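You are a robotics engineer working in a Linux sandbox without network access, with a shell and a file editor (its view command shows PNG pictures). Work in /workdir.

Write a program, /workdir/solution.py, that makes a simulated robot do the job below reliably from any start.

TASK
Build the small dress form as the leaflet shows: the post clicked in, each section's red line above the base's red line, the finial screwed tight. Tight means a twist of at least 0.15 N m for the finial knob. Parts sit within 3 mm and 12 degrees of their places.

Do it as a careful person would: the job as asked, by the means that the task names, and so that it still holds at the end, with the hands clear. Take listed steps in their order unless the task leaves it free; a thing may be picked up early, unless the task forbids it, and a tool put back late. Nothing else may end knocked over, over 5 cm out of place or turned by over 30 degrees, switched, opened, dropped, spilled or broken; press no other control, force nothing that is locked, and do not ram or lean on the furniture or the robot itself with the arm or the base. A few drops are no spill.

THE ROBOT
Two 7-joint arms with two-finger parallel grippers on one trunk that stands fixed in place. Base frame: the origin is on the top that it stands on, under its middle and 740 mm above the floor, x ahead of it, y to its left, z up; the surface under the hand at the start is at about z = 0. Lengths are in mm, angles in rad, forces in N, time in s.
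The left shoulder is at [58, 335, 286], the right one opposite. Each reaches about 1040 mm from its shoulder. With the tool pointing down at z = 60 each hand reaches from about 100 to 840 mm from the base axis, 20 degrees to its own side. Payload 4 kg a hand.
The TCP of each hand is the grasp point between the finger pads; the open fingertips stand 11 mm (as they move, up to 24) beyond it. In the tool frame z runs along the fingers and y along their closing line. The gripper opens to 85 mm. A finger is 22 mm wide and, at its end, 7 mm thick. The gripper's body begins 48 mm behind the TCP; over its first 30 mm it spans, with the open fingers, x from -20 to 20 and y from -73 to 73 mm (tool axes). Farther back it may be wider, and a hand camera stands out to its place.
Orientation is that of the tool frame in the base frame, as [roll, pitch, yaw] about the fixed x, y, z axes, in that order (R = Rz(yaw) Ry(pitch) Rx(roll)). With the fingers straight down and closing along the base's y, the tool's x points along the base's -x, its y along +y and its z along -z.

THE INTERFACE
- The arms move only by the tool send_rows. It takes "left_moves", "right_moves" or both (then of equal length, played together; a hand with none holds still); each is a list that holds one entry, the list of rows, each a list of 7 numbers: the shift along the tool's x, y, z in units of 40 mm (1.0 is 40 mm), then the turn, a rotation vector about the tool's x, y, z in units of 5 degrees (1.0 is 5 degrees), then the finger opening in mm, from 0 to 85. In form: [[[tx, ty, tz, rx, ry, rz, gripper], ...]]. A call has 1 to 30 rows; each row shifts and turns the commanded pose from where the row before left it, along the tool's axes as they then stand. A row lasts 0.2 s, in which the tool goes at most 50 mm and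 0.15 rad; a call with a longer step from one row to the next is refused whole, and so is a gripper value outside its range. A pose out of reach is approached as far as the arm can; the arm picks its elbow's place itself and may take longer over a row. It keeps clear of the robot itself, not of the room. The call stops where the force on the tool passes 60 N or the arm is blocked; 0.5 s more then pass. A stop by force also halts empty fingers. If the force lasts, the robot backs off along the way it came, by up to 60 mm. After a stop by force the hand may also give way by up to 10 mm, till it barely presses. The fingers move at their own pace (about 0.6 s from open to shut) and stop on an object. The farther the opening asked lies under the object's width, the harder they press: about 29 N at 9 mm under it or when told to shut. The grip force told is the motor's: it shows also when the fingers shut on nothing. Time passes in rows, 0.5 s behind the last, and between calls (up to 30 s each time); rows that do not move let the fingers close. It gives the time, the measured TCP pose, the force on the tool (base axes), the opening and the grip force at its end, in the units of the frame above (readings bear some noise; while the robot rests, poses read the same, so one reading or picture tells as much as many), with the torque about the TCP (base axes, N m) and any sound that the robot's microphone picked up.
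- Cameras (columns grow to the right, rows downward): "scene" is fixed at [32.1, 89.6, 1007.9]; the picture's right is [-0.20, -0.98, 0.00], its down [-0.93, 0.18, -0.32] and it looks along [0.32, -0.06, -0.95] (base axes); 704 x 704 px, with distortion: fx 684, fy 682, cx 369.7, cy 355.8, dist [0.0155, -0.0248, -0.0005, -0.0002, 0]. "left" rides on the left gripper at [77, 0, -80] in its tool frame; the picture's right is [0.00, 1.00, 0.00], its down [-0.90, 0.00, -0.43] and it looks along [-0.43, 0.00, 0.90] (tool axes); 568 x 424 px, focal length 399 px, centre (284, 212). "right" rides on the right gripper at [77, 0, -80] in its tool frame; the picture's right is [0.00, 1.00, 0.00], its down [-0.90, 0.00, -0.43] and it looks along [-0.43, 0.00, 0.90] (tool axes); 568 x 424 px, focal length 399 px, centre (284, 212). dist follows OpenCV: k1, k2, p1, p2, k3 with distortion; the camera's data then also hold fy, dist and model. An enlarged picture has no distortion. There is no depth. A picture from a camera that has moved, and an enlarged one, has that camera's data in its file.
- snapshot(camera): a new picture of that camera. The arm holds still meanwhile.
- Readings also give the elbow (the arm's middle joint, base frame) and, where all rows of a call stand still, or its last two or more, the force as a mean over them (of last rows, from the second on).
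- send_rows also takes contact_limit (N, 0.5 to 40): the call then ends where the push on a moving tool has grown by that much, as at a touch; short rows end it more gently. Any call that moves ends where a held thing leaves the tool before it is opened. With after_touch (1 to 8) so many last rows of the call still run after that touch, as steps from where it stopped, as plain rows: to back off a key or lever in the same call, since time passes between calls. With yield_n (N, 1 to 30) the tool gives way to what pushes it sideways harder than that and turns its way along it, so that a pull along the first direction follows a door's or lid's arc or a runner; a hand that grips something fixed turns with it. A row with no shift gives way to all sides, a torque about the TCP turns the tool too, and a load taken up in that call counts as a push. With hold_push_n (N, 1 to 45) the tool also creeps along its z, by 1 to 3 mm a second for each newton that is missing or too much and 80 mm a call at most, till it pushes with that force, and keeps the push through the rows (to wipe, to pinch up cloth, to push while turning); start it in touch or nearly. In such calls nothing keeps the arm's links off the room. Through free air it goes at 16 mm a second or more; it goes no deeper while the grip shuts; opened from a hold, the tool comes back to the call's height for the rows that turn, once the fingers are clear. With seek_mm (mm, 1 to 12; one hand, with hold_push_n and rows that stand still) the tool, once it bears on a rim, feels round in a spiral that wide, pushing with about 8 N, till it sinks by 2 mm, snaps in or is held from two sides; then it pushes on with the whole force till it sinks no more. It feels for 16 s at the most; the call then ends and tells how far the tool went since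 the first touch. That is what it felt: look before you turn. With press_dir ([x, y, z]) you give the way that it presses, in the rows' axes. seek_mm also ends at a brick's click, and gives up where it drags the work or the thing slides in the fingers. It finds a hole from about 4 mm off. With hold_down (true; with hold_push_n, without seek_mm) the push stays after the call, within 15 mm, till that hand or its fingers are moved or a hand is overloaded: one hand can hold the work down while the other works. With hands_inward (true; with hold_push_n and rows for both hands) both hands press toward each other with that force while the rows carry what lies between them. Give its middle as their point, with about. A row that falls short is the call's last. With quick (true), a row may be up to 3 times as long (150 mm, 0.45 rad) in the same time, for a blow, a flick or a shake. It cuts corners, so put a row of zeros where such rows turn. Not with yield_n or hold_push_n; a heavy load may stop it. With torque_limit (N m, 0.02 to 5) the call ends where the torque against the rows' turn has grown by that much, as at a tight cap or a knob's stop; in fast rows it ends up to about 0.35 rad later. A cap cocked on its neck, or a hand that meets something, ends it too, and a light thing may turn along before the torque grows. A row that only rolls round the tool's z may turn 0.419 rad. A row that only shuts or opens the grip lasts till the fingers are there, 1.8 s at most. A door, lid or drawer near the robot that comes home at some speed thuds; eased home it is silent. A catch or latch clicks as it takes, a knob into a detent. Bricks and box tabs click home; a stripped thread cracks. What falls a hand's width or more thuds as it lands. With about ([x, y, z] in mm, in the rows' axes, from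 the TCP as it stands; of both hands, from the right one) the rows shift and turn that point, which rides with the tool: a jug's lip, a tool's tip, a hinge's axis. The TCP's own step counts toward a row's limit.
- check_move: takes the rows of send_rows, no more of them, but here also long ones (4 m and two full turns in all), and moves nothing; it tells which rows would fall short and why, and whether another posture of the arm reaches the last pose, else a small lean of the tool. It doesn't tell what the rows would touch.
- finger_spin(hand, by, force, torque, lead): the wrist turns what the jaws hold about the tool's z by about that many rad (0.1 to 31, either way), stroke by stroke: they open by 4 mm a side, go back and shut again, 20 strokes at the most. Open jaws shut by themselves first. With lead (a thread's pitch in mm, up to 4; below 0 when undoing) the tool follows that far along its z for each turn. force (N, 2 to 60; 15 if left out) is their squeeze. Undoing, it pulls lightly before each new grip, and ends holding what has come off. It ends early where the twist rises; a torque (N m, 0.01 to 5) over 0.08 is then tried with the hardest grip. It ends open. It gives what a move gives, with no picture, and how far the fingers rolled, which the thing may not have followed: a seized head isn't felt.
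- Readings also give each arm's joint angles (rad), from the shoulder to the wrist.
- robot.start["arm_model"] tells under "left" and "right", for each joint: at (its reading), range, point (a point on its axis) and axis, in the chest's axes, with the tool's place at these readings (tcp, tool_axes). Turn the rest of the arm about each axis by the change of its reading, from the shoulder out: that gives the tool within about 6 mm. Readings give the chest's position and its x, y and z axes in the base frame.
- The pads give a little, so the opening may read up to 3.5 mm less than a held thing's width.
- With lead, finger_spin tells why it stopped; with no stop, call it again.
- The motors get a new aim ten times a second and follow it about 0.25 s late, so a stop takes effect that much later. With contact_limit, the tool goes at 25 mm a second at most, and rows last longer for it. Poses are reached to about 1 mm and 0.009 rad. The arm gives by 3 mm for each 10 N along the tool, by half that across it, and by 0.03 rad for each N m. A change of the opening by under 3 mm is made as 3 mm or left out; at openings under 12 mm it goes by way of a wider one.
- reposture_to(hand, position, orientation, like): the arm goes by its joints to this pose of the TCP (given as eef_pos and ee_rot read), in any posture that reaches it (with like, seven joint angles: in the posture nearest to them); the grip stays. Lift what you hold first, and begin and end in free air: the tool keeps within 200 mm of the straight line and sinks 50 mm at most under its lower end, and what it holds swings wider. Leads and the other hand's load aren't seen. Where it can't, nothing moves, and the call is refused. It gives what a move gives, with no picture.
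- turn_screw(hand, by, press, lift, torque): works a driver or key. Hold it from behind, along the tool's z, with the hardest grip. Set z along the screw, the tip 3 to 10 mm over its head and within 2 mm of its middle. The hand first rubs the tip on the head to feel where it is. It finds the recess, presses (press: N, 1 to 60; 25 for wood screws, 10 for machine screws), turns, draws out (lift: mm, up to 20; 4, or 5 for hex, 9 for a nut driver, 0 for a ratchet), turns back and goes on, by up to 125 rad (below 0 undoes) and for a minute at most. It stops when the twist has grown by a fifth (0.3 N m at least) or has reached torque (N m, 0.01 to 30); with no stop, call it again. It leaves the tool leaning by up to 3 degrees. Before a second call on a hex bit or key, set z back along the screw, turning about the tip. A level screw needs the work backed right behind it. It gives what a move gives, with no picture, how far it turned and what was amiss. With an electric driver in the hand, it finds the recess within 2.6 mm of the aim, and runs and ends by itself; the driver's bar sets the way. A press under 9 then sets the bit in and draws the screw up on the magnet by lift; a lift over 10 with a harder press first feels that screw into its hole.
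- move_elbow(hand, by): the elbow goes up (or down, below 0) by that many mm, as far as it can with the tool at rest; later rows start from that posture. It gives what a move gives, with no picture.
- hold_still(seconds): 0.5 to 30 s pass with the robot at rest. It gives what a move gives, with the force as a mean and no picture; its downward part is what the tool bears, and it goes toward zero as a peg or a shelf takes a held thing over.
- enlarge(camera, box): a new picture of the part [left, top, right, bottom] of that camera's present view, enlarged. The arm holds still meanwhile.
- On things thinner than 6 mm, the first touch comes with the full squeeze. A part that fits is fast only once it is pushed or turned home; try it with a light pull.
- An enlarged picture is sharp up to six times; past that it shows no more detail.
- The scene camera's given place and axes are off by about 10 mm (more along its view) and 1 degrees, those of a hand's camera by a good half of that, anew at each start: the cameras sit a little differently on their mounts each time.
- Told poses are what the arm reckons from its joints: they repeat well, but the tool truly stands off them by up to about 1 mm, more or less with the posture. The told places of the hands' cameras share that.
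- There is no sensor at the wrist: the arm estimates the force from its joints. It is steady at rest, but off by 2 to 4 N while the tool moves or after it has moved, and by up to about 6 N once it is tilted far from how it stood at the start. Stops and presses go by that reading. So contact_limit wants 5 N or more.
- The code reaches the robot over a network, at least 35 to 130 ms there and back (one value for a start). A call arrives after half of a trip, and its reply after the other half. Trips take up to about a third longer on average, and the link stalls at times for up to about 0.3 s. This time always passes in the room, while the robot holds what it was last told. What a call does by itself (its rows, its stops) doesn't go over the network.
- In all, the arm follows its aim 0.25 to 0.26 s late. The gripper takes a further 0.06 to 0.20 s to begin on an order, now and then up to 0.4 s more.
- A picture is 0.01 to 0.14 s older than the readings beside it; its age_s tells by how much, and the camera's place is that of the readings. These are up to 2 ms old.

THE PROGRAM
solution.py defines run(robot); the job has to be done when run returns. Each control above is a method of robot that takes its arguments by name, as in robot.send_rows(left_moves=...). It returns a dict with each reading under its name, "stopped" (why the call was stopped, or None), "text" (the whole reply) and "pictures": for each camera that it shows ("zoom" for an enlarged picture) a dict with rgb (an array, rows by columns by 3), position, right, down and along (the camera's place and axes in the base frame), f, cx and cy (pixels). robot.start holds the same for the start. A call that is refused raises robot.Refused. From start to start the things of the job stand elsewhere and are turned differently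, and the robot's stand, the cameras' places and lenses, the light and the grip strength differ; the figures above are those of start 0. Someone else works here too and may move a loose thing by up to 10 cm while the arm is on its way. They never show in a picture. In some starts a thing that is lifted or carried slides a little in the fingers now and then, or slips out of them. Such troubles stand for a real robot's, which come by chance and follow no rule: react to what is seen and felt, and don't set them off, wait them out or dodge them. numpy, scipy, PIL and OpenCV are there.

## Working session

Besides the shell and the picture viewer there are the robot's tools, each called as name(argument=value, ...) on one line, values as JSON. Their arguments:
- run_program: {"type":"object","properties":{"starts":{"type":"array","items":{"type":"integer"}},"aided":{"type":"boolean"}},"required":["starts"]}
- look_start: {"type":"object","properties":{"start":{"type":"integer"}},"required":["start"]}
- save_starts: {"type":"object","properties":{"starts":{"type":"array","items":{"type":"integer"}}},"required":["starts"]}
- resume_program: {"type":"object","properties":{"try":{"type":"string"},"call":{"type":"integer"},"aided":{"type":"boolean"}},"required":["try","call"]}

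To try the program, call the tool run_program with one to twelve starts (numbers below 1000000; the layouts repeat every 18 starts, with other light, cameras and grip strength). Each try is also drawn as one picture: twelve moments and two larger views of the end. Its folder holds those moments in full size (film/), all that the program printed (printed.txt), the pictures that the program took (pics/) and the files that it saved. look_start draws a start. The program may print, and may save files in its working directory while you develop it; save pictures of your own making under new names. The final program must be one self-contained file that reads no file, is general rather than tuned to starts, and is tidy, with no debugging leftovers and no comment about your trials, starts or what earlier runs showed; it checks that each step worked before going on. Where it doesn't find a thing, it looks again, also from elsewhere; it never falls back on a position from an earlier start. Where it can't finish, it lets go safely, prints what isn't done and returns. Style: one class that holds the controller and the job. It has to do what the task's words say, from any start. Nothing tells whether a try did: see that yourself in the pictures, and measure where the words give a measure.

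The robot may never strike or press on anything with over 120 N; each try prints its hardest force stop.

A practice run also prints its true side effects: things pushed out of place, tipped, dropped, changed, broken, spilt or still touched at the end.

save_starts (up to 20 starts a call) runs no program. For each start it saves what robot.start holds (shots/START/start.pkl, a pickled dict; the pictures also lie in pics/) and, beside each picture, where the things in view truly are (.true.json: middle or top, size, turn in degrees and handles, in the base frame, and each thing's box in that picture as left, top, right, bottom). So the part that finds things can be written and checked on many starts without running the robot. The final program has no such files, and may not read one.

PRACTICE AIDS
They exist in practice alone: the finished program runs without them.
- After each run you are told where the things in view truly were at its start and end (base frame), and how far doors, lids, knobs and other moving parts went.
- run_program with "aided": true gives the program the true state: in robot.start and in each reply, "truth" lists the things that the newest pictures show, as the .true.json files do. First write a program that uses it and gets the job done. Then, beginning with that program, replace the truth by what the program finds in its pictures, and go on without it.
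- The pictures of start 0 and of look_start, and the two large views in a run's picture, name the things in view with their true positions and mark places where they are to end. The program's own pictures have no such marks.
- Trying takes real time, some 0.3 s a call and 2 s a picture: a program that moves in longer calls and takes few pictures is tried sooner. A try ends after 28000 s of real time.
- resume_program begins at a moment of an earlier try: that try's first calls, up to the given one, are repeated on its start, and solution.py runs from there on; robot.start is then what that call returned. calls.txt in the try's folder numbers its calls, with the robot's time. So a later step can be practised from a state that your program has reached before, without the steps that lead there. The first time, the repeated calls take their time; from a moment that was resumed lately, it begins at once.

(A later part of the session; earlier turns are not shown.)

```bash
cd /workdir && cat a_geo.py b_vis.py
```

```text
"""Builds the small dress form: the post, four sections, the neck disc and the finial."""
import contextlib
import functools
import itertools
from types import SimpleNamespace

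import cv2
import numpy as np
from numpy.linalg import inv, norm
from scipy import ndimage
from scipy.optimize import least_squares
from scipy.sparse.csgraph import dijkstra
from scipy.spatial import cKDTree
from scipy.spatial.transform import Rotation

HANDS = ("left", "right")
SIDE = {"left": 1, "right": -1}
OTHER = {"left": "right", "right": "left"}
UP = np.array([0.0, 0.0, 1.0])
LENS = np.array([[0.0, -0.90275, -0.43018, 76.9],
                 [1.0, 0.0, 0.0, 0.0],
                 [0.0, -0.43018, 0.90275, -80.6],
                 [0.0, 0.0, 0.0, 1.0]])
ANY, DARK, RED = range(3)
TABLE, WOOD, LINEN, CORK, WALNUT, BRASS, SCARLET, BLACK, STEEL, PAPER, BLUE, UNSEEN = range(12)
# Each material's redness, blueness and brightness against the table's (as logarithms), then their spreads.
PALETTE = np.array([(0.000, 0.00, 0.00, 0.020, 0.030, 0.40), (0.172, -0.21, 0.20, 0.018, 0.040, 0.30),
                    (0.160, -0.10, 0.00, 0.016, 0.035, 0.45), (0.250, -0.20, 0.12, 0.020, 0.028, 0.25),
                    (0.340, -0.14, -0.50, 0.045, 0.075, 0.28), (0.000, -0.80, -0.15, 0.150, 0.220, 0.45),
                    (0.950, 0.00, -0.50, 0.250, 0.090, 0.35), (0.185, 0.06, -0.75, 0.030, 0.045, 0.25),
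                    (0.187, 0.02, 0.15, 0.020, 0.040, 0.28), (0.177, 0.05, 0.72, 0.020, 0.035, 0.18),
                    (0.127, 0.24, -0.10, 0.025, 0.050, 0.50)])
SPOKES = 72


class Unfinished(Exception):
    """The job cannot go on."""


class Mishap(Exception):
    """A step went wrong and has to be tried anew."""


def unit(vector):
    return vector / np.maximum(norm(vector, axis=-1, keepdims=True), 1e-9)


def turn(vector):
    return Rotation.from_rotvec(vector).as_matrix()


def frame(rotation=np.eye(3), at=(0, 0, 0)):
    pose = np.eye(4)
    pose[:3, :3], pose[:3, 3] = rotation, at
    return pose


def spun(degrees, axis=UP):
    return frame(turn(np.radians(degrees) * np.asarray(axis)))


def lift(height):
    return frame(at=UP * height)


def twist(vector):
    return frame(turn(vector[3:]), vector[:3])


def untwist(pose):
    return np.concatenate([pose[:3, 3], Rotation.from_matrix(pose[:3, :3]).as_rotvec()])


def carry(poses, points):
    return np.asarray(points, float) @ np.swapaxes(poses[..., :3, :3], -1, -2) + (
        poses[..., None, :3, 3] if poses.ndim > 2 else poses[:3, 3])


def leaning(yaw, lean=0.0, at=(0, 0, 0)):
    """Tool pose with the camera toward `yaw`; a positive lean raises the camera over the fingers."""
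    return frame(at=at) @ spun(yaw) @ spun(180, (1, 0, 0)) @ spun(lean, (0, 1, 0))


def leverage(tools, points, axes):
    """How each joint shifts the tool (in units of 400 mm) and turns it."""
    return np.concatenate([np.cross(axes, tools[:, None, :3, 3] - points) / 400, axes], 2)


def unwound(q):
    """Of the two sets of shoulder angles that give each posture, the one that is not wound round the back."""
    both = (np.array([q, q * [1, -1, 1, 1, 1, 1, 1] + [np.pi, 0, np.pi, 0, 0, 0, 0]]) + np.pi) % (2 * np.pi) - np.pi
    faults = 2 * (np.abs(both[..., 0] - both[..., 2]) > np.pi) + (both[..., 1] < -0.2)
    return both[faults.argmin(0), np.arange(len(q))]


def tip_reach(width):
    return np.interp(width, [0, 14, 30, 50, 70, 85], [24, 24, 23.3, 21, 16.5, 11])


def path(points, kind):
    """Marks along a line on a surface; seen from outside, the dark or red side is on its left."""
    marks = []
    for start, end in zip(points, points[1:]):
        count = int(np.clip(norm(end - start) / 2, 1, 5) + norm(end - start) / 6)
        places = start + np.outer((np.arange(count) + 0.5) / count, end - start)
        marks.append(np.column_stack([places, np.tile([*unit(end - start), kind], (count, 1))]))
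    return np.vstack(marks)


def slot(a, b, z):
    return path(np.array([(a, b, z), (-a, b, z), (-a, -b, z), (a, -b, z), (a, b, z)])[::1 if z else -1], DARK)


def bore(radius, z):
    angles = np.linspace(0, 2 * np.pi, 25)[::1 if z else -1]
    return path(np.column_stack([radius * np.cos(angles), radius * np.sin(angles), 0 * angles + z]), DARK)


def wedge(spread, *stations):
    """Both borders of the red line, which runs along -y through the stations (radius, z)."""
    left, right = (np.array([(side * r * spread, -r, z) for r, z in stations]) for side in (-1, 1))
    return np.vstack([path(left, RED), path(right[::-1], RED)])


def girth(profile, angles):
    """Radii of rows (z, half length, half depth behind, half depth in front, squareness, bulge of the breast)."""
    _, a, back, front, power, bulge = profile.T[..., None]
    radii = (np.abs(np.cos(angles) / a) ** power
             + np.abs(np.sin(angles) / np.where(angles > np.pi, front, back)) ** power) ** (-1 / power)
    radii += bulge * np.exp(-((np.abs(angles - 1.5 * np.pi) - 0.55) / 0.35) ** 2)
    return radii, np.dstack([radii * np.cos(angles), radii * np.sin(angles), radii * 0 + profile[:, :1]])


def thinned(points, pitch):
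    return np.unique(np.round(points / pitch), axis=0, return_index=True)[1]


def loft(profile, paint, rings=(), marks=()):
    """A body from rows as in `girth`, or (z, radius) where it is round; `paint` gives the material at x, y, z."""
    profile = np.array([(*row, 0)[:6] if len(row) > 2 else (row[0], *[row[1]] * 3, 2, 0) for row in profile], float)
    radii, loops = girth(profile, np.linspace(0, 2 * np.pi, SPOKES + 1))
    levels = profile[:, 0] + 1e-6 * np.arange(len(profile))

    def around(loop):
        return np.vstack([loop[1:], loop[1]]) - np.vstack([loop[-2], loop[:-1]])

    points, normals, marks = [], [], list(marks)
    hull = [loops[0] * [1e-3, 1e-3, 1], *loops, loops[-1] * [1e-3, 1e-3, 1]]
    for low, high in zip(hull, hull[1:]):
        for share in np.linspace(0, 1, 2 + int(norm(high[0] - low[0]) / 3)):
            points.append(low + share * (high - low))
            normals.append(unit(np.cross(around(points[-1]), high - low)))
    for level, kind, way in rings:
        marks.append(path(np.apply_along_axis(lambda line: np.interp(level, levels, line), 0, loops)[::way], kind))
    keep = thinned(np.vstack(points), min(4, radii.max() / 6))
    skin, outward, marks = np.vstack(points)[keep], np.vstack(normals)[keep], np.vstack(marks)
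    marks = np.hstack([marks, outward[cKDTree(skin).query(marks[:, :3])[1]]])
    middle = UP * skin[:, 2].mean()
    return SimpleNamespace(points=np.array(points), normals=np.array(normals), marks=marks, levels=levels, radii=radii,
                           height=profile[-1, 0], middle=middle, span=norm(skin - middle, axis=1).max(), skin=skin,
                           outward=outward, paint=paint(*skin.T) + np.zeros(len(skin), int))


def section(tape, tape_width, *rows):
    """A foam section: linen sides with seams, tape and the red line, and cork ends round a slot."""
    profile = np.array([(*row, 0)[:6] for row in rows])
    top, (_, a, back, front, power, _) = profile[-1, 0], profile.T[..., None]

    def meridian(degrees):
        x, y = (np.sign(v) * abs(v) ** (2 / power) for v in (np.cos(np.radians(degrees)), np.sin(np.radians(degrees))))
        return girth(profile, np.arctan2(y * np.where(y < 0, front, back), x * a) % (2 * np.pi))[1][:, 0]

    def paint(x, y, z):
        return np.select([(abs(x) < 7.5) & (abs(y) < 4.5), abs(x) < -0.15 * y, z % top < 0.01], [BLACK, SCARLET, CORK], LINEN)

    bands = [(266.4, 273.6, RED), (0, 3.8, DARK), (176.2, 180, DARK), *((t - 1.8, t + 1.8, DARK) for t in (60, 120, 240, 300))]
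    marks = [path(line, kind) for low, high, kind in bands for line in (meridian(high), meridian(low)[::-1])]
    x, y, _ = meridian(273.6)[-1]
    marks += [slot(7.5, 4.5, top), slot(7.5, 4.5, 0), wedge(-x / y, (4.5, top), (-y, top))]
    rings = [(top, ANY, 1), (0, ANY, 1), (tape - tape_width / 2, DARK, 2), (tape + tape_width / 2, DARK, -2)]
    return loft(profile, paint, rings, marks)


BAR = (6.8, 3.85, 3.85, 12)
SHAPES = {
    "base": loft([(1.2, 73.8), (10, 75), (12.7, 73.4), (28, 22)], lambda x, y, z: np.where(abs(x) < -0.07 * y, SCARLET, BLACK),
                 (), [slot(7.15, 4.15, 28), wedge(0.0695, (4.15, 28), (22, 28), (73.4, 12.7))]),
    "post": loft([(0, *BAR), (34, *BAR), (34, 8.1), (40.2, 14), (43.8, 14), (43.8, *BAR), (223.2, *BAR),
                  (223.2, 2.9), (243, 2.9), (244, 2.1)], lambda x, y, z: np.where(abs(z - 39) < 5, BRASS, STEEL),
                 [(z, ANY, 1) for z in (0, 43.7, 223.1)]),
    "hip": section(17.6, 2.0, (0, 42.5, 26.9, 24.8, 2.36), (7.5, 43.7, 28.3, 25.7, 2.36), (15, 44.1, 29, 26, 2.36),
                   (22.5, 43.9, 28.9, 26, 2.36), (30, 42.8, 28, 25.8, 2.36), (37.5, 41, 26.3, 25.2, 2.36),
                   (45, 38.3, 24.4, 24.4, 2.36)),
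    "waist": section(23.0, 2.0, (0, 38.4, 24.5, 24.6, 2.36), (7.5, 36.2, 22.8, 24, 2.36), (15, 33.3, 21.2, 23, 2.36),
                     (22.5, 31.6, 20.3, 22.5, 2.36), (30, 31.7, 20.4, 22.7, 2.36), (37.5, 32.6, 20.9, 23.3, 2.36),
                     (45, 33.4, 21.5, 24.2, 2.36)),
    "bust": section(22.6, 1.9, (0, 33.5, 21.6, 24.3, 2.38), (7, 35.3, 22.5, 26, 2.38, 0.3), (14, 36.7, 23.1, 27.7, 2.38, 1.2),
                    (21, 37.9, 23.5, 29, 2.38, 2.4), (28, 38.8, 24, 28.8, 2.38, 2), (35, 39.2, 24.3, 27, 2.38, 0.6),
                    (42, 39.4, 24.5, 25.2, 2.38)),
    "shoulder": section(38.8, 1.0, (0, 39.6, 24.6, 25.4, 2.38), (6, 42.9, 24, 23.9, 2.34), (12, 46, 22.1, 21, 2.31),
                        (18, 45.4, 19.6, 17.6, 2.26), (24, 35.1, 17.3, 15.5, 2.21), (30, 20.4, 15.6, 14.1, 2.17),
                        (35, 15.4, 14.4, 12.7, 2.13), (40, 14.2, 13.2, 12.6, 2.09), (48, 13.3, 12.9, 12.4, 2.04)),
    "disc": loft([(0, 15), (1, 16), (9, 16), (10, 15)], lambda x, y, z: WALNUT, (), [bore(3.5, 10), bore(3.5, 0)]),
    "finial": loft([(0, 10.9), (3.1, 10.9), (4.9, 8.95), (12.2, 8.95), (15.3, 13.35), (26.8, 13.1), (34, 3.9)],
                   lambda x, y, z: np.where(z < 12.3, BRASS, WALNUT), [(0, ANY, 1), (12.2, ANY, 1)], [bore(2.6, 0)]),
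}
SECTIONS = ("hip", "waist", "bust", "shoulder")
ORDER = ("post", *SECTIONS, "disc", "finial")
KINDS = (("base",), ("post",), SECTIONS, ("disc", "finial"))
ROUND = np.array([spun(angle) for angle in range(0, 360, 15)])
SYMMETRY = {"post": ROUND[::12], "disc": ROUND, "finial": ROUND, **{name: ROUND[:1] for name in SECTIONS}}


@functools.cache
def hand_balls(width):
    """The hand as balls (x, y, z, radius with margin) in the tool frame; the pads come first."""
    half, tip = width / 2, tip_reach(width)
    balls = [(x, side * (half + 4), z, 4) for side in (-1, 1) for x in (-7.5, 0, 7.5) for z in tip - np.arange(4, 38, 8)]
    for side, x, share in itertools.product((-1, 1), (-10, 10), np.linspace(0, 1, 4)):
        balls.append((x, side * np.interp(share, (0, 1), (half + 20, 62)), np.interp(share, (0, 1), (tip - 46, -75)), 13))
        balls.append((x, side * np.interp(share, (0, 1), (half + 12, 8)), np.interp(share, (0, 1), (tip - 40, -60)), 12))
    balls += [(0, y, -85, 27) for y in (-18, 18)] + [(0, 0, z, 42) for z in (-115, -150)]
    balls += [(-47, y, z, 17) for y in (-9, 9) for z in (-96, -114)] + [(85, 0, -105, 28), (58, 0, -128, 24)]
    balls += [(62, y, -156, 30) for y in (-32, 0, 32)] + [(0, 0, z, 56) for z in range(-190, -320, -30)]
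    return np.array(balls, float)


def part_balls(name):
    skin = SHAPES[name].skin
    return np.pad(skin[thinned(skin, 14.0)], ((0, 0), (0, 1)), constant_values=4.0)


def ball_points(balls):
    index = np.arange(60) + 0.5
    z = index / 30 - 1
    spread = np.column_stack([np.sqrt(1 - z * z) * np.cos(2.4 * index), np.sqrt(1 - z * z) * np.sin(2.4 * index), z])
    return (balls[:, None, :3] + balls[:, None, 3:] * spread).reshape(-1, 3)


def sheet_points(corner, along, across, pitch):
    lines = [np.linspace(0, 1, int(norm(side) / pitch) + 1)[:, None] * side for side in (along, across)]
    return (corner + lines[0][:, None] + lines[1]).reshape(-1, 3)


STAND = ball_points(np.vstack([np.linspace((-19, 0, 110, 22), (-190, 0, 950, 22), 40),
                               np.linspace((-40, 0, 105, 25), (50, 0, 105, 25), 5),
                               np.linspace((0, 0, 0, 55), (0, 0, 60, 50), 3),
                               *(np.linspace((60, y, 0, 55), (60, y, 290, 50), 10) for y in (-330, 330))]))
SEEDS = np.array([(0.5 + swivel, 0.5, swivel, 1.8, roll, pitch, 0)
                  for swivel in (-1.2, 0, 1.2) for roll in (-1, 1) for pitch in (-1, 1)])
GRID = np.array([-100.0, -900.0])
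CELL = 2.0
GRID_SHAPE = (500, 900)
BOARD = 9.0
SOCKET_FLOOR = 10.0
SOCKET_RIM = 28.0
COLLAR = 43.8
STUD = 20.8
BACK_OFF = 70.0
HOVER = 20.0
EASE = 0.5


def grip_ways(name):
    """Ways to hold a part, each as the tool's pose at the place of contact, how far back the TCP stands, and a cost."""
    if name == "post":
        return [(leaning(yaw, lean, UP * z), depth, 0.6 * (lean > 0) + 0.5 * (z > 100) + abs(abs(lean) - 45) / 40 + depth / 3 - 4)
                for yaw in (0, 90) for z in (80, 160) for lean in (-75, -65, -55, -45, -35, 55, 65, 75, 85) for depth in (13, 22)]
    if name == "finial":
        return [(leaning(0, 0, UP * 21), 7, 0)] + [(leaning(0, lean, UP * 21), 18, abs(abs(lean) % 90 - 45) / 30)
                                                   for lean in (-125, -65, -55, -45, -35, 35, 45, 55, 65, 90, 115, 135)]
    if name == "disc":
        return ([(leaning(0, 0, UP * 5), 21, 0)] + [(leaning(0, lean, UP * 5), 18, 3) for lean in (-55, 55)]
                + [(leaning(0, lean, UP * 8.5) @ frame(at=(6.5 * np.sign(lean), 0, 0)), 18.6, abs(lean) / 30)
                   for lean in (-50, -35, -20, 20, 35, 50)])
    height = SHAPES[name].height
    flip = lift(height) @ spun(180, (0, 1, 0))
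    ways = [(spun(yaw) @ leaning(0, lean, (-np.sign(lean) * offset, 0, 29)), 0, abs(lean) / 100 + offset / 15)
            for yaw in (0, 180) for lean in (0, -20, 20, -30, -38, -45, 45, 52, 60, 70) for offset in (0, 8, 16) if lean or not offset]
    ways += [(leaning(yaw, lean, UP * 29), 8, 1.5) for yaw in (0, 180) for lean in (0, -25, 25)]
    flipped = [(flip @ spun(yaw) @ leaning(0, lean, (-np.sign(lean) * offset, 0, 29)), depth, 1) for yaw in (0, 180)
               for lean, offset, depth in ((0, 0, 0), (0, 0, 8), (-30, 8, 6), (30, 8, 6), (-45, 8, 0), (45, 8, 0))]
    if name == "shoulder":
        return (flipped + [(leaning(yaw, 0, UP * 42), 18, 0) for yaw in range(0, 360, 30)]
                + [(leaning(yaw, lean, UP * 44), 20, 2) for yaw in (90, 270) for lean in (-75, -60, -45, 45, 60, 75)])
    lengthwise = [(side @ leaning(yaw, lean, UP * (height - 6)), 13 if name == "hip" else 8, 3)
                  for side in (np.eye(4), flip) for yaw in (90, 270) for lean in (-20, 0, 20)]
    by_the_ends = [(lift(height / 2) @ spun(roll, (1, 0, 0)) @ leaning(yaw, lean, UP * 16), 18, 1)
                   for roll in (-90, 90) for yaw in (0, 180) for lean in (-25, 0, 25)]
< truncated lines 290-312 >
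...radius = ndimage.map_coordinates(shape.radii, [row, spoke], order=1, mode="nearest")
    return ((np.hypot(points[..., 0], points[..., 1]) < radius + margin)
            & (points[..., 2] > shape.levels[0] - margin / 2) & (points[..., 2] < shape.height + margin / 2))


def shift(name, pose, other):
    """How far apart two poses of a part put any bit of it."""
    skin = SHAPES[name].skin
    return norm(carry(pose, skin) - carry(other, skin), axis=1).max()


def outline(shape, eye, covers):
    """The edges that show from `eye` past the covers: their points, their normals across the sight, and their kinds."""
    facing = ((eye - shape.points) * shape.normals).sum(-1)
    rim = []
    for a, b in ((np.s_[:-1], np.s_[1:]), (np.s_[:, :-1], np.s_[:, 1:])):
        flips = facing[a] * facing[b] < 0
        share = (facing[a][flips] / (facing[a][flips] - facing[b][flips]))[:, None]
        rim.append(np.hstack([v[a][flips] * (1 - share) + v[b][flips] * share for v in (shape.points, shape.normals)]))
    rim, marks = np.vstack(rim), shape.marks
    rim = rim[np.hypot(rim[:, 0], rim[:, 1]) > 0.5]
    marks = marks[(marks[:, 6] == ANY) | ((unit(eye - marks[:, :3]) * marks[:, 7:]).sum(1) > 0.3)]
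    points = np.vstack([marks[:, :3], rim[:, :3]])
    sight = unit(eye - points)
    across = unit(np.vstack([np.cross(marks[:, 3:6], sight[:len(marks)]), rim[:, 3:]]))
    kinds = np.concatenate([marks[:, 6], np.full(len(rim), ANY)]).astype(int)
    keep = np.unique(np.round(points / 1.2) @ [1, 1e3, 1e6], return_index=True)[1]
    keep = keep[~inside(shape, points[keep, None] + sight[keep, None] * np.geomspace(0.8, 90, 16)[:, None]).any(1)]
    for name, pose in covers:
        lines = points[keep, None] + sight[keep, None] * np.arange(0, 250, 5.0)[:, None]
        keep = keep[~inside(SHAPES[name], carry(inv(pose), lines), 1.5).any(1)]
    return points[keep], across[keep], kinds[keep]


def pixels(shot, local):
    return shot.centre + shot.f * local[..., :2] / local[..., 2:]


def unmasked(shot):
    """Where the picture is not hidden by the hand's own fingers."""
    mask = np.ones(shot.rgb.shape[:2], np.uint8)
    half, tip = shot.width / 2, tip_reach(shot.width)
    for box in (((-12, 12), (half - 0.5, half + 15), (tip - 45, tip + 1.5)),
                ((-20, 20), (half - 1, half + 35), (-60, tip - 38))):
        for side in (-1, 1):
            corners = carry(inv(shot.camera) @ shot.tool, np.array(list(itertools.product(*box))) * [1, side, 1])
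            cv2.fillConvexPoly(mask, cv2.convexHull(pixels(shot, corners).round().astype(np.int32)), 0)
    return mask


def tones(shot, blur):
    """Brightness, redness and yellowness of a picture."""
    if blur not in shot.cache:
        rgb = shot.rgb.astype(np.float32)
        rgb *= 110 / np.percentile(rgb[::4, ::4].mean(2), 70)
        total = rgb.sum(2) + 30
        planes = [np.log(total + 30), 3 * (rgb[..., 0] - rgb[..., 1]) / total, 3 * (rgb[..., 1] - rgb[..., 2]) / total]
        shot.cache[blur] = cv2.GaussianBlur(np.dstack(planes).astype(np.float32), (0, 0), blur)
    return shot.cache[blur]


def match(shape, pose, shot, reach, covers):
    """For each edge point of the shape: how far across it (mm) the picture's edges lie, and how clear they are."""
    to_camera = inv(shot.camera) @ pose
    points, across, kinds = outline(shape, inv(to_camera)[:3, 3], covers)
    local = carry(to_camera, points)
    uv = pixels(shot, local)
    seen = (local[:, 2] > 20) & (ndimage.map_coordinates(unmasked(shot), uv.T[::-1], order=0) > 0)
    if seen.sum() < 10 + 0.15 * len(seen):
        return None
    points, across, kinds, local, uv = (values[seen] for values in (points, across, kinds, local, uv))
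    normal = (across @ to_camera[:3, :3].T)[:, :2]
    flat, scale = unit(normal), shot.f / local[:, 2] / norm(normal, axis=1)
    step = max(0.5, round(reach * np.median(scale) / 6) / 2)
    offsets = np.arange(-14, 15) * step
    where = (uv[:, None] + flat[:, None] * offsets[:, None]).astype(np.float32)
    along = (flat[:, None, ::-1] * [2, -2] * max(step, 1)).astype(np.float32)
    line = np.mean([cv2.remap(tones(shot, max(1.0, 0.8 * step)), where + k * along, None, cv2.INTER_LINEAR,
                              borderMode=cv2.BORDER_REPLICATE) for k in (-1, 0, 1)], 0)
    slope = (line[:, 2:] - line[:, :-2]) * max(1, 1 / step)
    answer = np.choose(kinds[:, None], [norm(slope * [0.6, 2, 2], axis=2), slope[..., 0] * 0.6, -slope[..., 1]])
    before, here, after = answer[:, :-2], np.maximum(answer[:, 1:-1], 0), answer[:, 2:]
    peak = (here > before) & (here >= after)
    fine = np.where(peak, (before - after) / (2 * np.minimum(before + after - 2 * here, -1e-9)), 0)
    clear = peak * here ** 2 / (here ** 2 + 0.06 ** 2) * np.sqrt(here / answer.max(1, keepdims=True).clip(1e-6))
    return np.hstack([across, np.cross(points - shape.middle, across)]), (offsets[2:-2] + fine * step) / scale[:, None], clear


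def fit(name, pose, shots, slack, reaches, covers=(), leeway=0.5):
    """Moves a part onto the pictures' edges. `slack` is the doubt in mm and degrees.

    The score, from 0 to 1, is the share of its edges that are found within about `leeway` mm.
    """
    shape, middle = SHAPES[name], frame(at=SHAPES[name].middle)
    start, stiff = pose, 1 / (np.array(slack, float) * np.repeat([1, np.pi / 180], 3)) ** 2
    stiff[5] *= 1e8 if name in ("disc", "finial") else 1
    for reach in reaches:
        found = [m for m in (match(shape, pose, shot, reach, covers) for shot in shots) if m]
        if not found:
            return pose, 0.0
        jacobian, gaps, clear = map(np.vstack, zip(*found))
        drift, change = untwist(inv(start @ middle) @ pose @ middle), np.zeros(6)
        for width in reach * np.array([0.7, 0.5, 0.35, 0.25, 0.2, 0.2]):
            miss = gaps - (jacobian @ change)[:, None]
            like = clear * np.exp(-0.5 * (miss / width) ** 2)
            weight, miss = like.max(1), miss[np.arange(len(miss)), like.argmax(1)]
            scaled = jacobian.T * weight / (3 * width) ** 2
            change += np.linalg.solve(scaled @ jacobian + np.diag(stiff), scaled @ miss - stiff * (drift + change))
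        pose = pose @ middle @ twist(change) @ inv(middle)
    return pose, (clear * np.exp(-0.5 * ((gaps - (jacobian @ change)[:, None]) / leeway) ** 2)).max(1).mean()


def hues(rgb):
    light = np.log(cv2.GaussianBlur(rgb.astype(np.float32), (0, 0), 1.2) + 6)
    red, blue = light[..., 0] - light[..., 1], light[..., 2] - light[..., 1]
    return np.dstack([red + 0.55 * blue, blue, light[..., 1]])


def table_colour(shot):
    """The colour of the table in a wide picture, where it is the greenest of the large areas."""
    colours = hues(shot.rgb).reshape(-1, 3)
    return np.median(colours[colours[:, 0] < np.percentile(colours[:, 0], 10) + 0.05], 0)


def materials(shot, table):
    """The likeliest material at each pixel."""
    colours = hues(shot.rgb) - table
    for brightness in (0.3, 1):
        misses = (((colours[..., None, :] - PALETTE[:, :3]) / PALETTE[:, 3:]) ** 2) @ [1, 1, brightness]
        labels = (np.log1p(misses / 6) * 4.5 + 0.4 * np.log(PALETTE[:, 3:]).sum(1)).argmin(-1)
        ground = labels <= WOOD
        if ground.mean() > 0.1:
            colours[..., 2] -= np.median((colours[..., 2] - PALETTE[labels, 2])[ground])
    return cv2.medianBlur(labels.astype(np.uint8), 3)


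def labels_at(shot, points):
    uv = pixels(shot, carry(inv(shot.camera), points)).round().clip(0, np.array(shot.labels.shape[::-1]) - 1).astype(int)
    return shot.labels[uv[..., 1], uv[..., 0]]


@functools.cache
def rests(name):
    """Every way in which a part can lie, as poses with its middle at the origin, and how high that middle then is."""
    shape = SHAPES[name]
    rolls = np.array([spun(angle, (1, 0, 0)) @ frame(at=-shape.middle) for angle in range(0, 360, 2)])
    heights = -carry(rolls, shape.skin)[..., 2].min(1)
    steady = (heights == ndimage.minimum_filter1d(heights, 17, mode="wrap")) & (heights < 50)
    steady[{"base": 1, "disc": 46, "post": 91, "finial": 91}.get(name, 180):] = False
    yaws = np.array([spun(angle) for angle in range(0, 360, 4 if name == "post" else 15)])
    return (yaws @ rolls[steady, None]).reshape(-1, 4, 4), np.repeat(heights[steady], len(yaws))


@functools.cache
def layings(name):
    """Poses in which to let go of a part on level ground, the state that each leaves it in, and how unsure that is.

    A section may also be let go at a tilt, to tip onto its foot or roll onto its side; last comes which poses are such.
    """
    (turns, heights), found = rests(name), []
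    for rest in turns[heights < 1.5 * heights.min()][::90 if name == "post" else 24]:
        upright = rest[2, 2] > 0.99
        tilts = ([spun(angle, (1, 0, 0)) for angle in (-38, -30, 30, 38)] if upright else
                 [spun(angle) for angle in (-70, -55, 55, 70) if rest[2, 2] > -0.9])
        for yaw in ROUND[::24 if upright and name not in SECTIONS else 2]:
            state = found[-1][1] + 1 if found else 0
            found += [(yaw @ rest @ turned, state, 1.0 - upright, False) for turned in SYMMETRY[name]]
            found += [(yaw @ rest @ tilt, state, 9 - 2 * np.trace(tilt), True) for tilt in tilts if name in SECTIONS]
    poses, states, risks, tilted = map(np.array, zip(*found))
    poses[:, :3, 3] -= carry(poses, [SHAPES[name].middle])[:, 0]
    poses[:, 2, 3] -= carry(poses, SHAPES[name].skin)[..., 2].min(1)
    return poses, states, risks, tilted


@functools.cache
def patches(name, count):
    """About `count` samples of a part's surface: places, normals, areas, and what each material found there is worth."""
    shape = SHAPES[name]
    keep = np.random.default_rng(0).random(len(shape.skin)) < count / len(shape.skin) * np.where(shape.paint == SCARLET, 3, 1)
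    worth = np.full((keep.sum(), UNSEEN + 1), -1.0)
    worth[:, [*set(shape.paint), PAPER, UNSEEN, *(LINEN, CORK) * (name == "base")]] = 0
    worth[np.arange(keep.sum()), shape.paint[keep]] = 1
    return shape.skin[keep], shape.outward[keep], worth * len(shape.skin) / count


def likeness(name, poses, shots, count=400):
    """For each pose: how much of the part's visible surface has the right colour less the wrong, and how much shows."""
    points, normals, worth = patches(name, count)
    gain, shown = np.zeros((2, len(poses)))
    for shot in shots:
        eyes = carry(inv(poses), [shot.camera[:3, 3]])[:, 0]
        facing = np.maximum(unit(eyes - SHAPES[name].middle) @ normals.T, 0)
        found = labels_at(shot, carry(poses, points))
        gain += (facing * worth[np.arange(len(points)), found]).sum(1)
        shown += (facing * (found != UNSEEN)).sum(1) * worth.max()
    return gain, shown


def rays(shot, uv, height):
    """Where the lines of sight through these pixels cross a level plane."""
    sight = np.column_stack([(uv - shot.centre) / shot.f, np.ones(len(uv))]) @ shot.camera[:3, :3].T
    return shot.camera[:3, 3] + sight * ((height - shot.camera[2, 3]) / np.minimum(sight[:, 2], -1e-3))[:, None]


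def places(name, shot, tree, count):
    """Up to `count` places in a picture from above that look like the part and that nothing in `tree` hides."""
    shape, (turns, heights) = SHAPES[name], rests(name)
    scale = shot.f / shot.camera[2, 3]
    window, pitch, share = {"base": (2, 12, 0.3), "post": (0.7, 6, 0.5)}.get(name, (0.7, 6, 0.7))
    size, stride = int(window * shape.radii.max() * scale) + 1, int(pitch * scale) + 1
    dense = ndimage.uniform_filter(np.isin(shot.labels, shape.paint).astype(float), size)[::stride, ::stride]
    uv = np.argwhere(dense > share)[:, ::-1] * stride
    spots = rays(shot, uv, 20)
    hidden = tree.query(np.linspace(spots, shot.camera[:3, 3], 40), distance_upper_bound=16)[0].min(0) < 16
    keep = ~hidden & (np.abs(spots[:, :2] - (380, 0)) < (380, 600)).all(1)
    uv, spots, found = uv[keep], spots[keep], []
    if keep.any():
        poses = np.repeat(turns[:, None], len(uv), 1)
        poses[..., :3, 3] += [rays(shot, uv, height + 6) for height in heights]
        gain, shown = np.array([likeness(name, row, [shot], 120) for row in poses]).transpose(1, 0, 2)
        gain = (gain * (gain > 0.3 * shown)).max(0)
        while gain.max() > 0 and len(found) < count:
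            found.append(spots[gain.argmax()])
            gain[norm(spots - found[-1], axis=1) < 1.3 * shape.span] = 0
    return found


def climb(name, pose, shots):
    """Shifts and turns a guess at a part's pose until its colours agree best with the pictures."""
    shape, rng = SHAPES[name], np.random.default_rng(0)
    tilt = 0.7 * (name != "base") / shape.span
    for size in (5, 5, 4, 3, 2.5, 2, 1.5, 1):
        steps, middle = rng.normal(size=(80, 6)) * size * [1, 1, 1, tilt, tilt, 1 / shape.span], frame(at=carry(pose, shape.middle))
        gain = likeness(name, np.array([middle @ twist(step) @ inv(middle) @ pose for step in steps]), shots)[0]
        pose = middle @ twist(steps[np.argsort(-gain)[:6]].mean(0)) @ inv(middle) @ pose
    return pose


def recognise(name, place, shots, covers=()):
    """The best score and pose of a part near a place: colours propose ways in which it may lie, and edges decide."""
    shape, (turns, heights) = SHAPES[name], rests(name)
    grid = np.array(list(itertools.product(range(-12, 13, 4), range(-12, 13, 4), [6]))) + place * [1, 1, 0]
    poses = np.repeat(turns[:, None], len(grid), 1)
    poses[..., :3, 3] += grid + heights[:, None, None] * UP
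    tries = np.array([row[likeness(name, row, shots, 120)[0].argmax()] for row in poses])
    chosen = []
    for pose in tries[np.argsort(-likeness(name, tries, shots, 1500)[0])]:
        if len(chosen) < 3 and all(np.trace(pose[:3, :3].T @ other[:3, :3]) < 2 for other in chosen):
            chosen.append(pose)

    def settle(pose):
        swing = {"base": (2, 2, 8), "post": (8, 8, 0.3)}.get(name, (8, 8, 8))
        pose = fit(name, pose, shots, (5, 5, 5, *swing), (8, 5, 3, 2), covers)[0]
        scores = [fit(name, pose, [shot], (2, 2, 2, 0.7, 0.7, 0.7), (2, 1.5), covers, 0.3)[1] for shot in shots]
        (gain,), (shown,) = likeness(name, pose[None], shots, 1500)
        return np.mean([score for score in scores if score] or 0) * (gain > 0.2 * shown), pose

    best = max((settle(climb(name, pose, shots)) for pose in chosen), key=lambda result: result[0])
    if name == "base":
        turned = best[1] @ np.array([spun(angle) for angle in range(0, 360, 3)])
        other = turned[likeness(name, turned, shots, 6000)[0].argmax()]
    else:
        other = best[1] @ spun(90 if name == "post" else 180)
    return max(best, settle(other), key=lambda result: result[0])


def bedded(name, pose):
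    """A pose as seen from afar, corrected so that the part rests on the table or a board if it nearly does."""
    lowest = carry(pose, SHAPES[name].skin)[:, 2].min()
    sunk = BOARD * (lowest > BOARD / 2) - lowest
    return lift(sunk * (abs(sunk) < 4 and name != "post")) @ pose
```

```bash
cd /workdir && sed -n 285,310p a_geo.py; sed -n 1,10p b_vis.py; echo ------; cat c_arm.py
```

```text
                + [(leaning(yaw, lean, UP * 44), 20, 2) for yaw in (90, 270) for lean in (-75, -60, -45, 45, 60, 75)])
    lengthwise = [(side @ leaning(yaw, lean, UP * (height - 6)), 13 if name == "hip" else 8, 3)
                  for side in (np.eye(4), flip) for yaw in (90, 270) for lean in (-20, 0, 20)]
    by_the_ends = [(lift(height / 2) @ spun(roll, (1, 0, 0)) @ leaning(yaw, lean, UP * 16), 18, 1)
                   for roll in (-90, 90) for yaw in (0, 180) for lean in (-25, 0, 25)]
    return ways + flipped + lengthwise + by_the_ends


@functools.cache
def grips(name, spare):
    """The ways in which the hand fits round a part, centred on what lies between its pads, opened by `spare` more."""
    shape, found = SHAPES[name], []
    tree = cKDTree(shape.skin)
    for contact, depth, cost in grip_ways(name):
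        x, y, z = carry(inv(contact @ lift(-depth)), shape.points.reshape(-1, 3)).T
        width = 50
        for _ in range(2):
            between = y[(np.abs(x) < 11) & (z > -16) & (z < min(21.5, tip_reach(width) + 1))]
            width = np.ptp(between)
        pose, balls = contact @ frame(at=(0, between.min() + width / 2, -depth)), hand_balls(round(width))[30:]
        if width < 81.5 and (tree.query(carry(pose, balls[:, :3]))[0] > balls[:, 3] - 2).all():
            found.append(SimpleNamespace(pose=pose, width=width, gape=min(85, width + spare), cost=cost))
    return found

def inside(shape, points, margin=-0.2):
    row = np.interp(points[..., 2], shape.levels, np.arange(len(shape.levels)))
    spoke = np.arctan2(points[..., 1], points[..., 0]) % (2 * np.pi) * SPOKES / (2 * np.pi)
    radius = ndimage.map_coordinates(shape.radii, [row, spoke], order=1, mode="nearest")
    return ((np.hypot(points[..., 0], points[..., 1]) < radius + margin)
            & (points[..., 2] > shape.levels[0] - margin / 2) & (points[..., 2] < shape.height + margin / 2))


def shift(name, pose, other):
------

class DressFormBuilder:
    """Drives both arms, finds the parts with the hand cameras and stacks them on the base."""

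    def __init__(self, robot):
        self.robot = robot
        self.state = robot.start
        self.chest = np.array(robot.start["chest position"], float)
        self.links = {hand: {key: np.array(value, float) for key, value in robot.start["arm_model"][hand].items()}
                      for hand in HANDS}
        self.aim = {hand: self.reading(hand) for hand in HANDS}
        self.opening = {hand: 85.0 for hand in HANDS}
        self.trail = {hand: [] for hand in HANDS}
        self.mounts = {hand: np.eye(4) for hand in HANDS}
        self.table = {}
        self.sightings = np.zeros((2, *GRID_SHAPE))
        self.floor = np.zeros(GRID_SHAPE)
        self.room = np.zeros((0, 3))
        self.poses = {}
        self.built = []
        self.held = None
        self.busy = HANDS[0]
        self.clicked = self.tight = False

    # Kinematics and clearance

    def reading(self, hand):
        return frame(Rotation.from_euler("xyz", self.state[hand + "_ee_rot"]).as_matrix(), self.state[hand + "_eef_pos"])

    def joints(self, hand):
        return np.array(self.state[hand + "_joint angles"], float)

    def chain(self, hand, q):
        """Tool poses, joint points and joint axes for rows of joint angles."""
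        links = self.links[hand]
        rotation, shift = np.tile(np.eye(3), (len(q), 1, 1)), np.tile(self.chest, (len(q), 1))
        points, axes = np.empty((2, len(q), 7, 3))
        for i, (point, axis) in enumerate(zip(links["point"], unit(links["axis"]))):
            points[:, i], axes[:, i] = rotation @ point + shift, rotation @ axis
            angle, cross = (q[:, i] - links["at"][i])[:, None, None], np.cross(np.eye(3), axis)
            rotation = rotation @ (np.eye(3) + np.sin(angle) * cross + (1 - np.cos(angle)) * (cross @ cross))
            shift = points[:, i] - rotation @ point
        tools = np.tile(np.eye(4), (len(q), 1, 1))
        tools[:, :3, :3], tools[:, :3, 3] = rotation @ links["tool_axes"].T, rotation @ links["tcp"] + shift
        return tools, points, axes

    def solve(self, hand, q, goals, steps, afresh=False):
        """Joint angles for each goal, with the elbow high and the joints off their ends, and which of them fit."""
        low, high = self.links[hand]["range"].T
        for left in range(steps, -1, -1):
            tools, points, axes = self.chain(hand, q)
            turns = Rotation.from_matrix(goals[:, :3, :3] @ tools[:, :3, :3].transpose(0, 2, 1)).as_rotvec()
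            miss = np.hstack([(goals[:, :3, 3] - tools[:, :3, 3]) / 400, turns])
            if not left:
                return q, norm(miss, axis=1) < 0.01
            jacobian = leverage(tools, points, axes)
            ease = -0.8 * np.clip((2 * q - low - high) / (high - low), -1, 1) ** 7
            ease[:, :3] += np.cross(axes[:, :3], points[:, 3:4] - points[:, :3])[..., 2] / 1500
            ease *= afresh and left > 2
            rest = miss[..., None] - jacobian.transpose(0, 2, 1) @ ease[..., None]
            move = ease + (jacobian @ np.linalg.solve(jacobian.transpose(0, 2, 1) @ jacobian + 1e-3 * np.eye(6), rest))[..., 0]
            q = q + move / np.maximum(1, np.abs(move).max(1, keepdims=True) / 0.6)
            if afresh:
                q[:, 1::2] = np.clip(q[:, 1::2], low[1::2], high[1::2])
                q = unwound(q)

    def arm_points(self, hand):
        points, balls = self.chain(hand, self.joints(hand)[None])[1][0], hand_balls(round(self.opening[hand]))[30::2]
        links = [np.linspace((*points[i], 60), (*points[i + 2], 60), 10) for i in (1, 3)]
        return ball_points(np.vstack([*links, np.column_stack([carry(self.aim[hand], balls[:, :3]), balls[:, 3]])]))

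    def obstacles(self, hand, *skip):
        """Everything that this hand has to keep off, as a search tree."""
        poses = {name: pose for name, pose in self.poses.items() if name not in skip}
        if self.held and self.held.hand != hand:
            poses[self.held.name] = self.carried()
        parts = [carry(pose, SHAPES[name].skin) for name, pose in poses.items()]
        return cKDTree(np.vstack([STAND, self.room, self.arm_points(OTHER[hand]), *parts]))

    def hand_gap(self, tree, tools, balls):
        """How far the balls, carried by each tool pose, stay from things; negative where they touch the ground."""
        centres = carry(tools, balls[:, :3])
        gap = np.minimum(tree.query(centres, distance_upper_bound=100)[0], 100) - balls[:, 3]
        cells = np.moveaxis((centres[..., :2] - GRID) / CELL, -1, 0)
        over = centres[..., 2] - balls[:, 3] - ndimage.map_coordinates(self.floor, cells, order=0)
        return np.where(over < 1, np.minimum(gap, over - 1), gap).min(-1)

    def arm_gap(self, hand, tree, q):
        """How far the links stay from things and the hand from its own upper arm.

        Near a singular posture, where the arm misjudges the force on the tool, the gap counts as small too.
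        """
        tools, points, axes = self.chain(hand, q)
        jacobian = leverage(tools, points, axes)
        freedom = np.sqrt(np.abs(np.linalg.eigvalsh(jacobian.transpose(0, 2, 1) @ jacobian)[:, 0]))
        shoulder, elbow, wrist = points[:, 1], points[:, 3], points[:, 5]
        upper = np.linspace(shoulder, elbow, 8, axis=1)
        links = np.hstack([upper[:, 4:], np.linspace(elbow, wrist, 6, axis=1)])
        gap = np.minimum(tree.query(links, distance_upper_bound=120)[0], links[..., 2]).min(1) - 62
        own = carry(tools, [(0, 0, 0), (0, 0, -80), (70, 0, -120), (0, 0, -190)])
        return np.min([gap, norm(own[:, :, None] - upper[:, None], axis=3).min((1, 2)) - 110, 1000 * freedom - 50], 0)

    def reach(self, hand, tree, routes, caution):
        """For each route of tool poses: what it costs the arm to follow it from several postures, and those postures."""
        low, high = self.links[hand]["range"].T
        seeds = np.vstack([SEEDS, self.joints(hand)])
        goals = np.repeat(routes, len(seeds), 0)
        first, fits = self.solve(hand, np.tile(seeds, (len(routes), 1)), goals[:, 0], 22, afresh=True)
        live, q, cost = np.arange(len(first)), first, np.zeros(len(first))
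        for i in range(routes.shape[1]):
            if i:
                q, fits = self.solve(hand, q, goals[live, i], 5)
            margin, gap = np.minimum(q - low, high - q), self.arm_gap(hand, tree, q)
            strain = (12 * (np.maximum(0.4 - margin, 0) ** 2).sum(1) + 4 * np.maximum(0.4 - np.abs(q[:, 5]), 0)
                      + 8 * np.maximum(0.8 - np.abs(q[:, 3]), 0)
                      + np.maximum(30 - gap, 0) / 20 + np.maximum(550 - self.chain(hand, q)[1][:, 3, 2], 0) / 150)
            good = fits & (margin.min(1) > 0.05 + 0.015 * caution) & (gap > 2 * caution)
            cost[live] = np.where(good, np.maximum(cost[live], strain), np.inf)
            live, q = live[good], q[good]
            if not len(live):
                break
        cost += 0.06 * np.abs(first - self.joints(hand)).sum(1)
        return cost.reshape(len(routes), -1), first.reshape(len(routes), -1, 7)

    def rate(self, hand, tree, routes, widths, caution=0):
        """Like `reach`, for a bundle of routes per entry of `widths`; the hand has to pass clear at those widths.

        `caution` widens the margins, by so many mm at the gripper's body.
        """
        def balls(width):
            plain = hand_balls(round(width))
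            return plain + np.outer(np.clip(-plain[:, 2] / 80, 0, 2), (0, 0, 0, caution))

        dense = np.concatenate([routes[:, :, :1], *np.linspace(routes[:, :, :-1], routes[:, :, 1:], 5)[1:]], 2)
        gap = np.array([np.min([self.hand_gap(tree, tools, balls(width)) for width in some], (0, 2))
                        for tools, some in zip(dense, widths)])
        size, clear = (*gap.shape, len(SEEDS) + 1), gap > 0
        cost, q = np.full(size, np.inf), np.zeros((*size, 7))
        if clear.any():
            cost[clear], q[clear] = self.reach(hand, tree, routes[clear], caution)
        return cost + 2 * (np.maximum(12 - gap[..., None], 0) / 12) ** 2, q

    # Motion

    def assume(self, hand, pose):
        """Takes the tool to be at a pose, unless the reading, which is noisy, clearly says otherwise."""
        gap = untwist(inv(pose) @ self.reading(hand))
        agrees = norm(gap[:3]) < 3.5 and norm(gap[3:]) < 0.03
        self.aim[hand] = pose if agrees else self.reading(hand)
        return agrees

    def note(self, reply):
        """Takes in a reply, and notices the post's click and when the held part has gone from the fingers."""
        self.state = reply
        self.clicked |= "snap" in reply["text"]
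        for hand in HANDS:
            self.assume(hand, self.aim[hand])
        held = self.held
        if held and (reply[held.hand + "_width"] < 0.4 * held.width or reply[held.hand + "_finger_force"] < 0.8
                     or "left the tool" in reply["text"]):
            self.held = None
            raise Mishap("it slipped out of the fingers")
        return reply

    def send(self, hand, rows, **options):
        return self.note(self.robot.send_rows(**{hand + "_moves": [rows]}, **options))

    def rest(self, hand, rows=1, **options):
        return self.send(hand, [[0, 0, 0, 0, 0, 0, self.opening[hand]]] * rows, **options)

    def jaws(self, hand, opening):
        self.opening[hand] = float(opening)
        return self.rest(hand)[hand + "_width"]

    def glide(self, hand, goal, stride=30.0, **options):
        """Moves the tool in a straight line; tells whether it got there."""
        start = self.aim[hand]
        way = untwist(inv(start) @ goal)
        count = int(np.ceil(max(norm(way[:3]) / stride, norm(way[3:]) / 0.12, 1)))
        rows = [[*(turn(-way[3:] * i / count) @ way[:3] / count / 40), *np.degrees(way[3:]) / count / 5,
                 self.opening[hand]] for i in range(count)]
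        for i in range(0, count, 30):
            if self.send(hand, np.array(rows[i:i + 30]).tolist(), **options)["stopped"]:
                done = untwist(inv(start) @ self.reading(hand))[:3] @ way[:3] / max(way[:3] @ way[:3], 1)
                self.assume(hand, start @ twist(way * done))
                return False
        return self.assume(hand, goal)

    def load_balls(self, hand):
        balls = hand_balls(round(self.state[hand + "_width"]))
        if self.held and self.held.hand == hand:
            load = part_balls(self.held.name)
            balls = np.vstack([balls, np.column_stack([carry(self.held.pose, load[:, :3]), load[:, 3]])])
        return balls

    def find_way(self, hand, goals, costs):
        """Picks a goal posture and the postures to pass on the way, so that arm, hand and load stay clear.

        It searches a random roadmap for the cheapest way, and tests only the links that such a way uses.
        """
        tree, balls, rng = self.obstacles(hand), self.load_balls(hand), np.random.default_rng(0)
        low, high = self.links[hand]["range"].T

        def gap(q):
            tools = self.chain(hand, q)[0]
            ground = (carry(tools, balls[:, :3])[..., 2] - balls[:, 3]).min(1) - 9
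            return np.min([self.hand_gap(tree, tools, balls), self.arm_gap(hand, tree, q), ground], 0)

        @functools.cache
        def barred(a, b, stride):
            q = np.linspace(nodes[a], nodes[b], 3 + int(np.abs(nodes[b] - nodes[a]).sum() / stride))
            need = np.min([np.minimum(25, room[i] - 3 + 12 * np.abs(q - nodes[i]).sum(1)) for i in (a, b)], 0)
            return (gap(q) <= need).any()

        ends = np.vstack([self.joints(hand), goals])
        tools = self.chain(hand, ends)[0]
        aside = np.vstack([*(lift(height) @ tools for height in (40, 100, 170, 260)), tools @ lift(-80)])
        near, fits = self.solve(hand, np.tile(ends, (5, 1)), aside, 8)
        far = rng.normal(rng.choice(goals, 400) / 2 + ends[0] / 2, np.linspace(0.1, 1.2, 400)[:, None]).clip(low + 0.1, high - 0.1)
        nodes = np.vstack([ends, *self.trail[hand][-16:], near[fits & ((low < near) & (near < high)).all(1)], far])
        room = gap(nodes)
        keep = room > np.repeat([-np.inf, 0, 30], [len(ends), len(nodes) - len(ends) - len(far), len(far)])
        nodes, room = nodes[keep], room[keep]
        lengths = np.abs(nodes[:, None] - nodes).sum(2) + 0.3
        for _ in range(1000):
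            distances, before = dijkstra(lengths, indices=0, return_predecessors=True)
            way = [1 + np.argmin(costs + distances[1:len(ends)] / 10)]
            if before[way[0]] < 0:
                break
            while way[0]:
                way.insert(0, before[way[0]])
            link = next((link for stride in (0.4, 0.06) for link in zip(way, way[1:]) if barred(*link, stride)), None)
            if link is None:
                return way[-1] - 1, list(nodes[way])
            lengths[:, link[1]] += 0.02
            lengths[link] = np.inf
        return None, None

    def swing(self, hand, a, b, goal=None):
        """Goes by the joints from posture `a` to `b`, in parts short enough for the tool to keep a tame course."""
        tools = self.chain(hand, np.linspace(a, b, 9))[0]
        places = tools[:, :3, 3]
        tame = (norm(places - np.linspace(places[0], places[-1], 9), axis=1).max() < 70
                and places[:, 2].min() > places[[0, -1], 2].min() - 25 and np.abs(b - a).max() < 1.7)
        pose = tools[-1] if goal is None else goal
        if tame:
            try:
                reply = self.robot.reposture_to(hand=hand, position=pose[:3, 3].tolist(), like=b.tolist(),
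                                                orientation=Rotation.from_matrix(pose[:3, :3]).as_euler("xyz").tolist())
                self.aim[hand] = pose
                return not self.note(reply)["stopped"] and np.abs(self.joints(hand) - b).max() < 0.6
            except self.robot.Refused:
                if np.abs(b - a).max() < 0.3:
                    return False
        return self.swing(hand, a, (a + b) / 2) and self.swing(hand, (a + b) / 2, b, goal)

    def travel(self, hand, goals, cost, q):
        """Takes the tool through free air to the cheapest goal that it can get to, and tells which, or None."""
        order = []
        for i, k in zip(*np.unravel_index(np.argsort(cost, None)[:np.isfinite(cost).sum()], cost.shape)):
            if len(order) < 36 and all(np.abs(q[i, k] - q[other]).sum() > 0.5 for other in order):
                order.append((i, k))
        for _ in range(3):
            some = tuple(np.transpose(order[:12]))
            best, way = self.find_way(hand, q[some], cost[some]) if order else (None, None)
            if way is None:
                del order[:12]
                continue
            i = order.pop(best)[0]
            self.trail[hand] += way
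            if all(self.swing(hand, a, b, goals[i] if b is way[-1] else None) for a, b in zip(way, way[1:])):
                return i
        return None

    def rate_poses(self, hand, goals):
        routes = np.array(goals)[None, :, None]
        (cost,), (q,) = self.rate(hand, self.obstacles(hand), routes, [[self.state[hand + "_width"]]])
        return cost, q

    def go_to_any(self, hand, goals, costs=0.0):
        cost, q = self.rate_poses(hand, goals)
        return self.travel(hand, goals, cost + np.reshape(costs, (-1, 1)), q) is not None

    def picture(self, hand, point=None, radius=None):
        """A picture by the hand's camera, enlarged round `point` if one is given."""
        if point is None:
            shot = self.robot.snapshot(camera=hand)["pictures"][hand]
        else:
            x, y, z = carry(inv(self.aim[hand] @ LENS @ self.mounts[hand]), point)
            size = np.array([284.0, 212.0])
            half = size * np.clip(399 * radius / max(z, 1) / 212, 1 / 6, 1)
            middle = np.clip(size + 399 * np.array([x, y]) / max(z, 1), half, 2 * size - half)
            box = np.round([*(middle - half), *(middle + half)]).astype(int).tolist()
            shot = self.robot.enlarge(camera=hand, box=box)["pictures"]["zoom"]
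        axes = Rotation.from_matrix(np.column_stack([shot["right"], shot["down"], shot["along"]])).as_matrix()
        told = frame(axes, shot["position"])
        self.aim[hand] = told @ inv(LENS)
        return SimpleNamespace(rgb=shot["rgb"], tool=self.aim[hand], camera=told @ self.mounts[hand], f=shot["f"], cache={},
                               centre=np.array([shot["cx"], shot["cy"]]) - 0.5, width=self.state[hand + "_width"])
```

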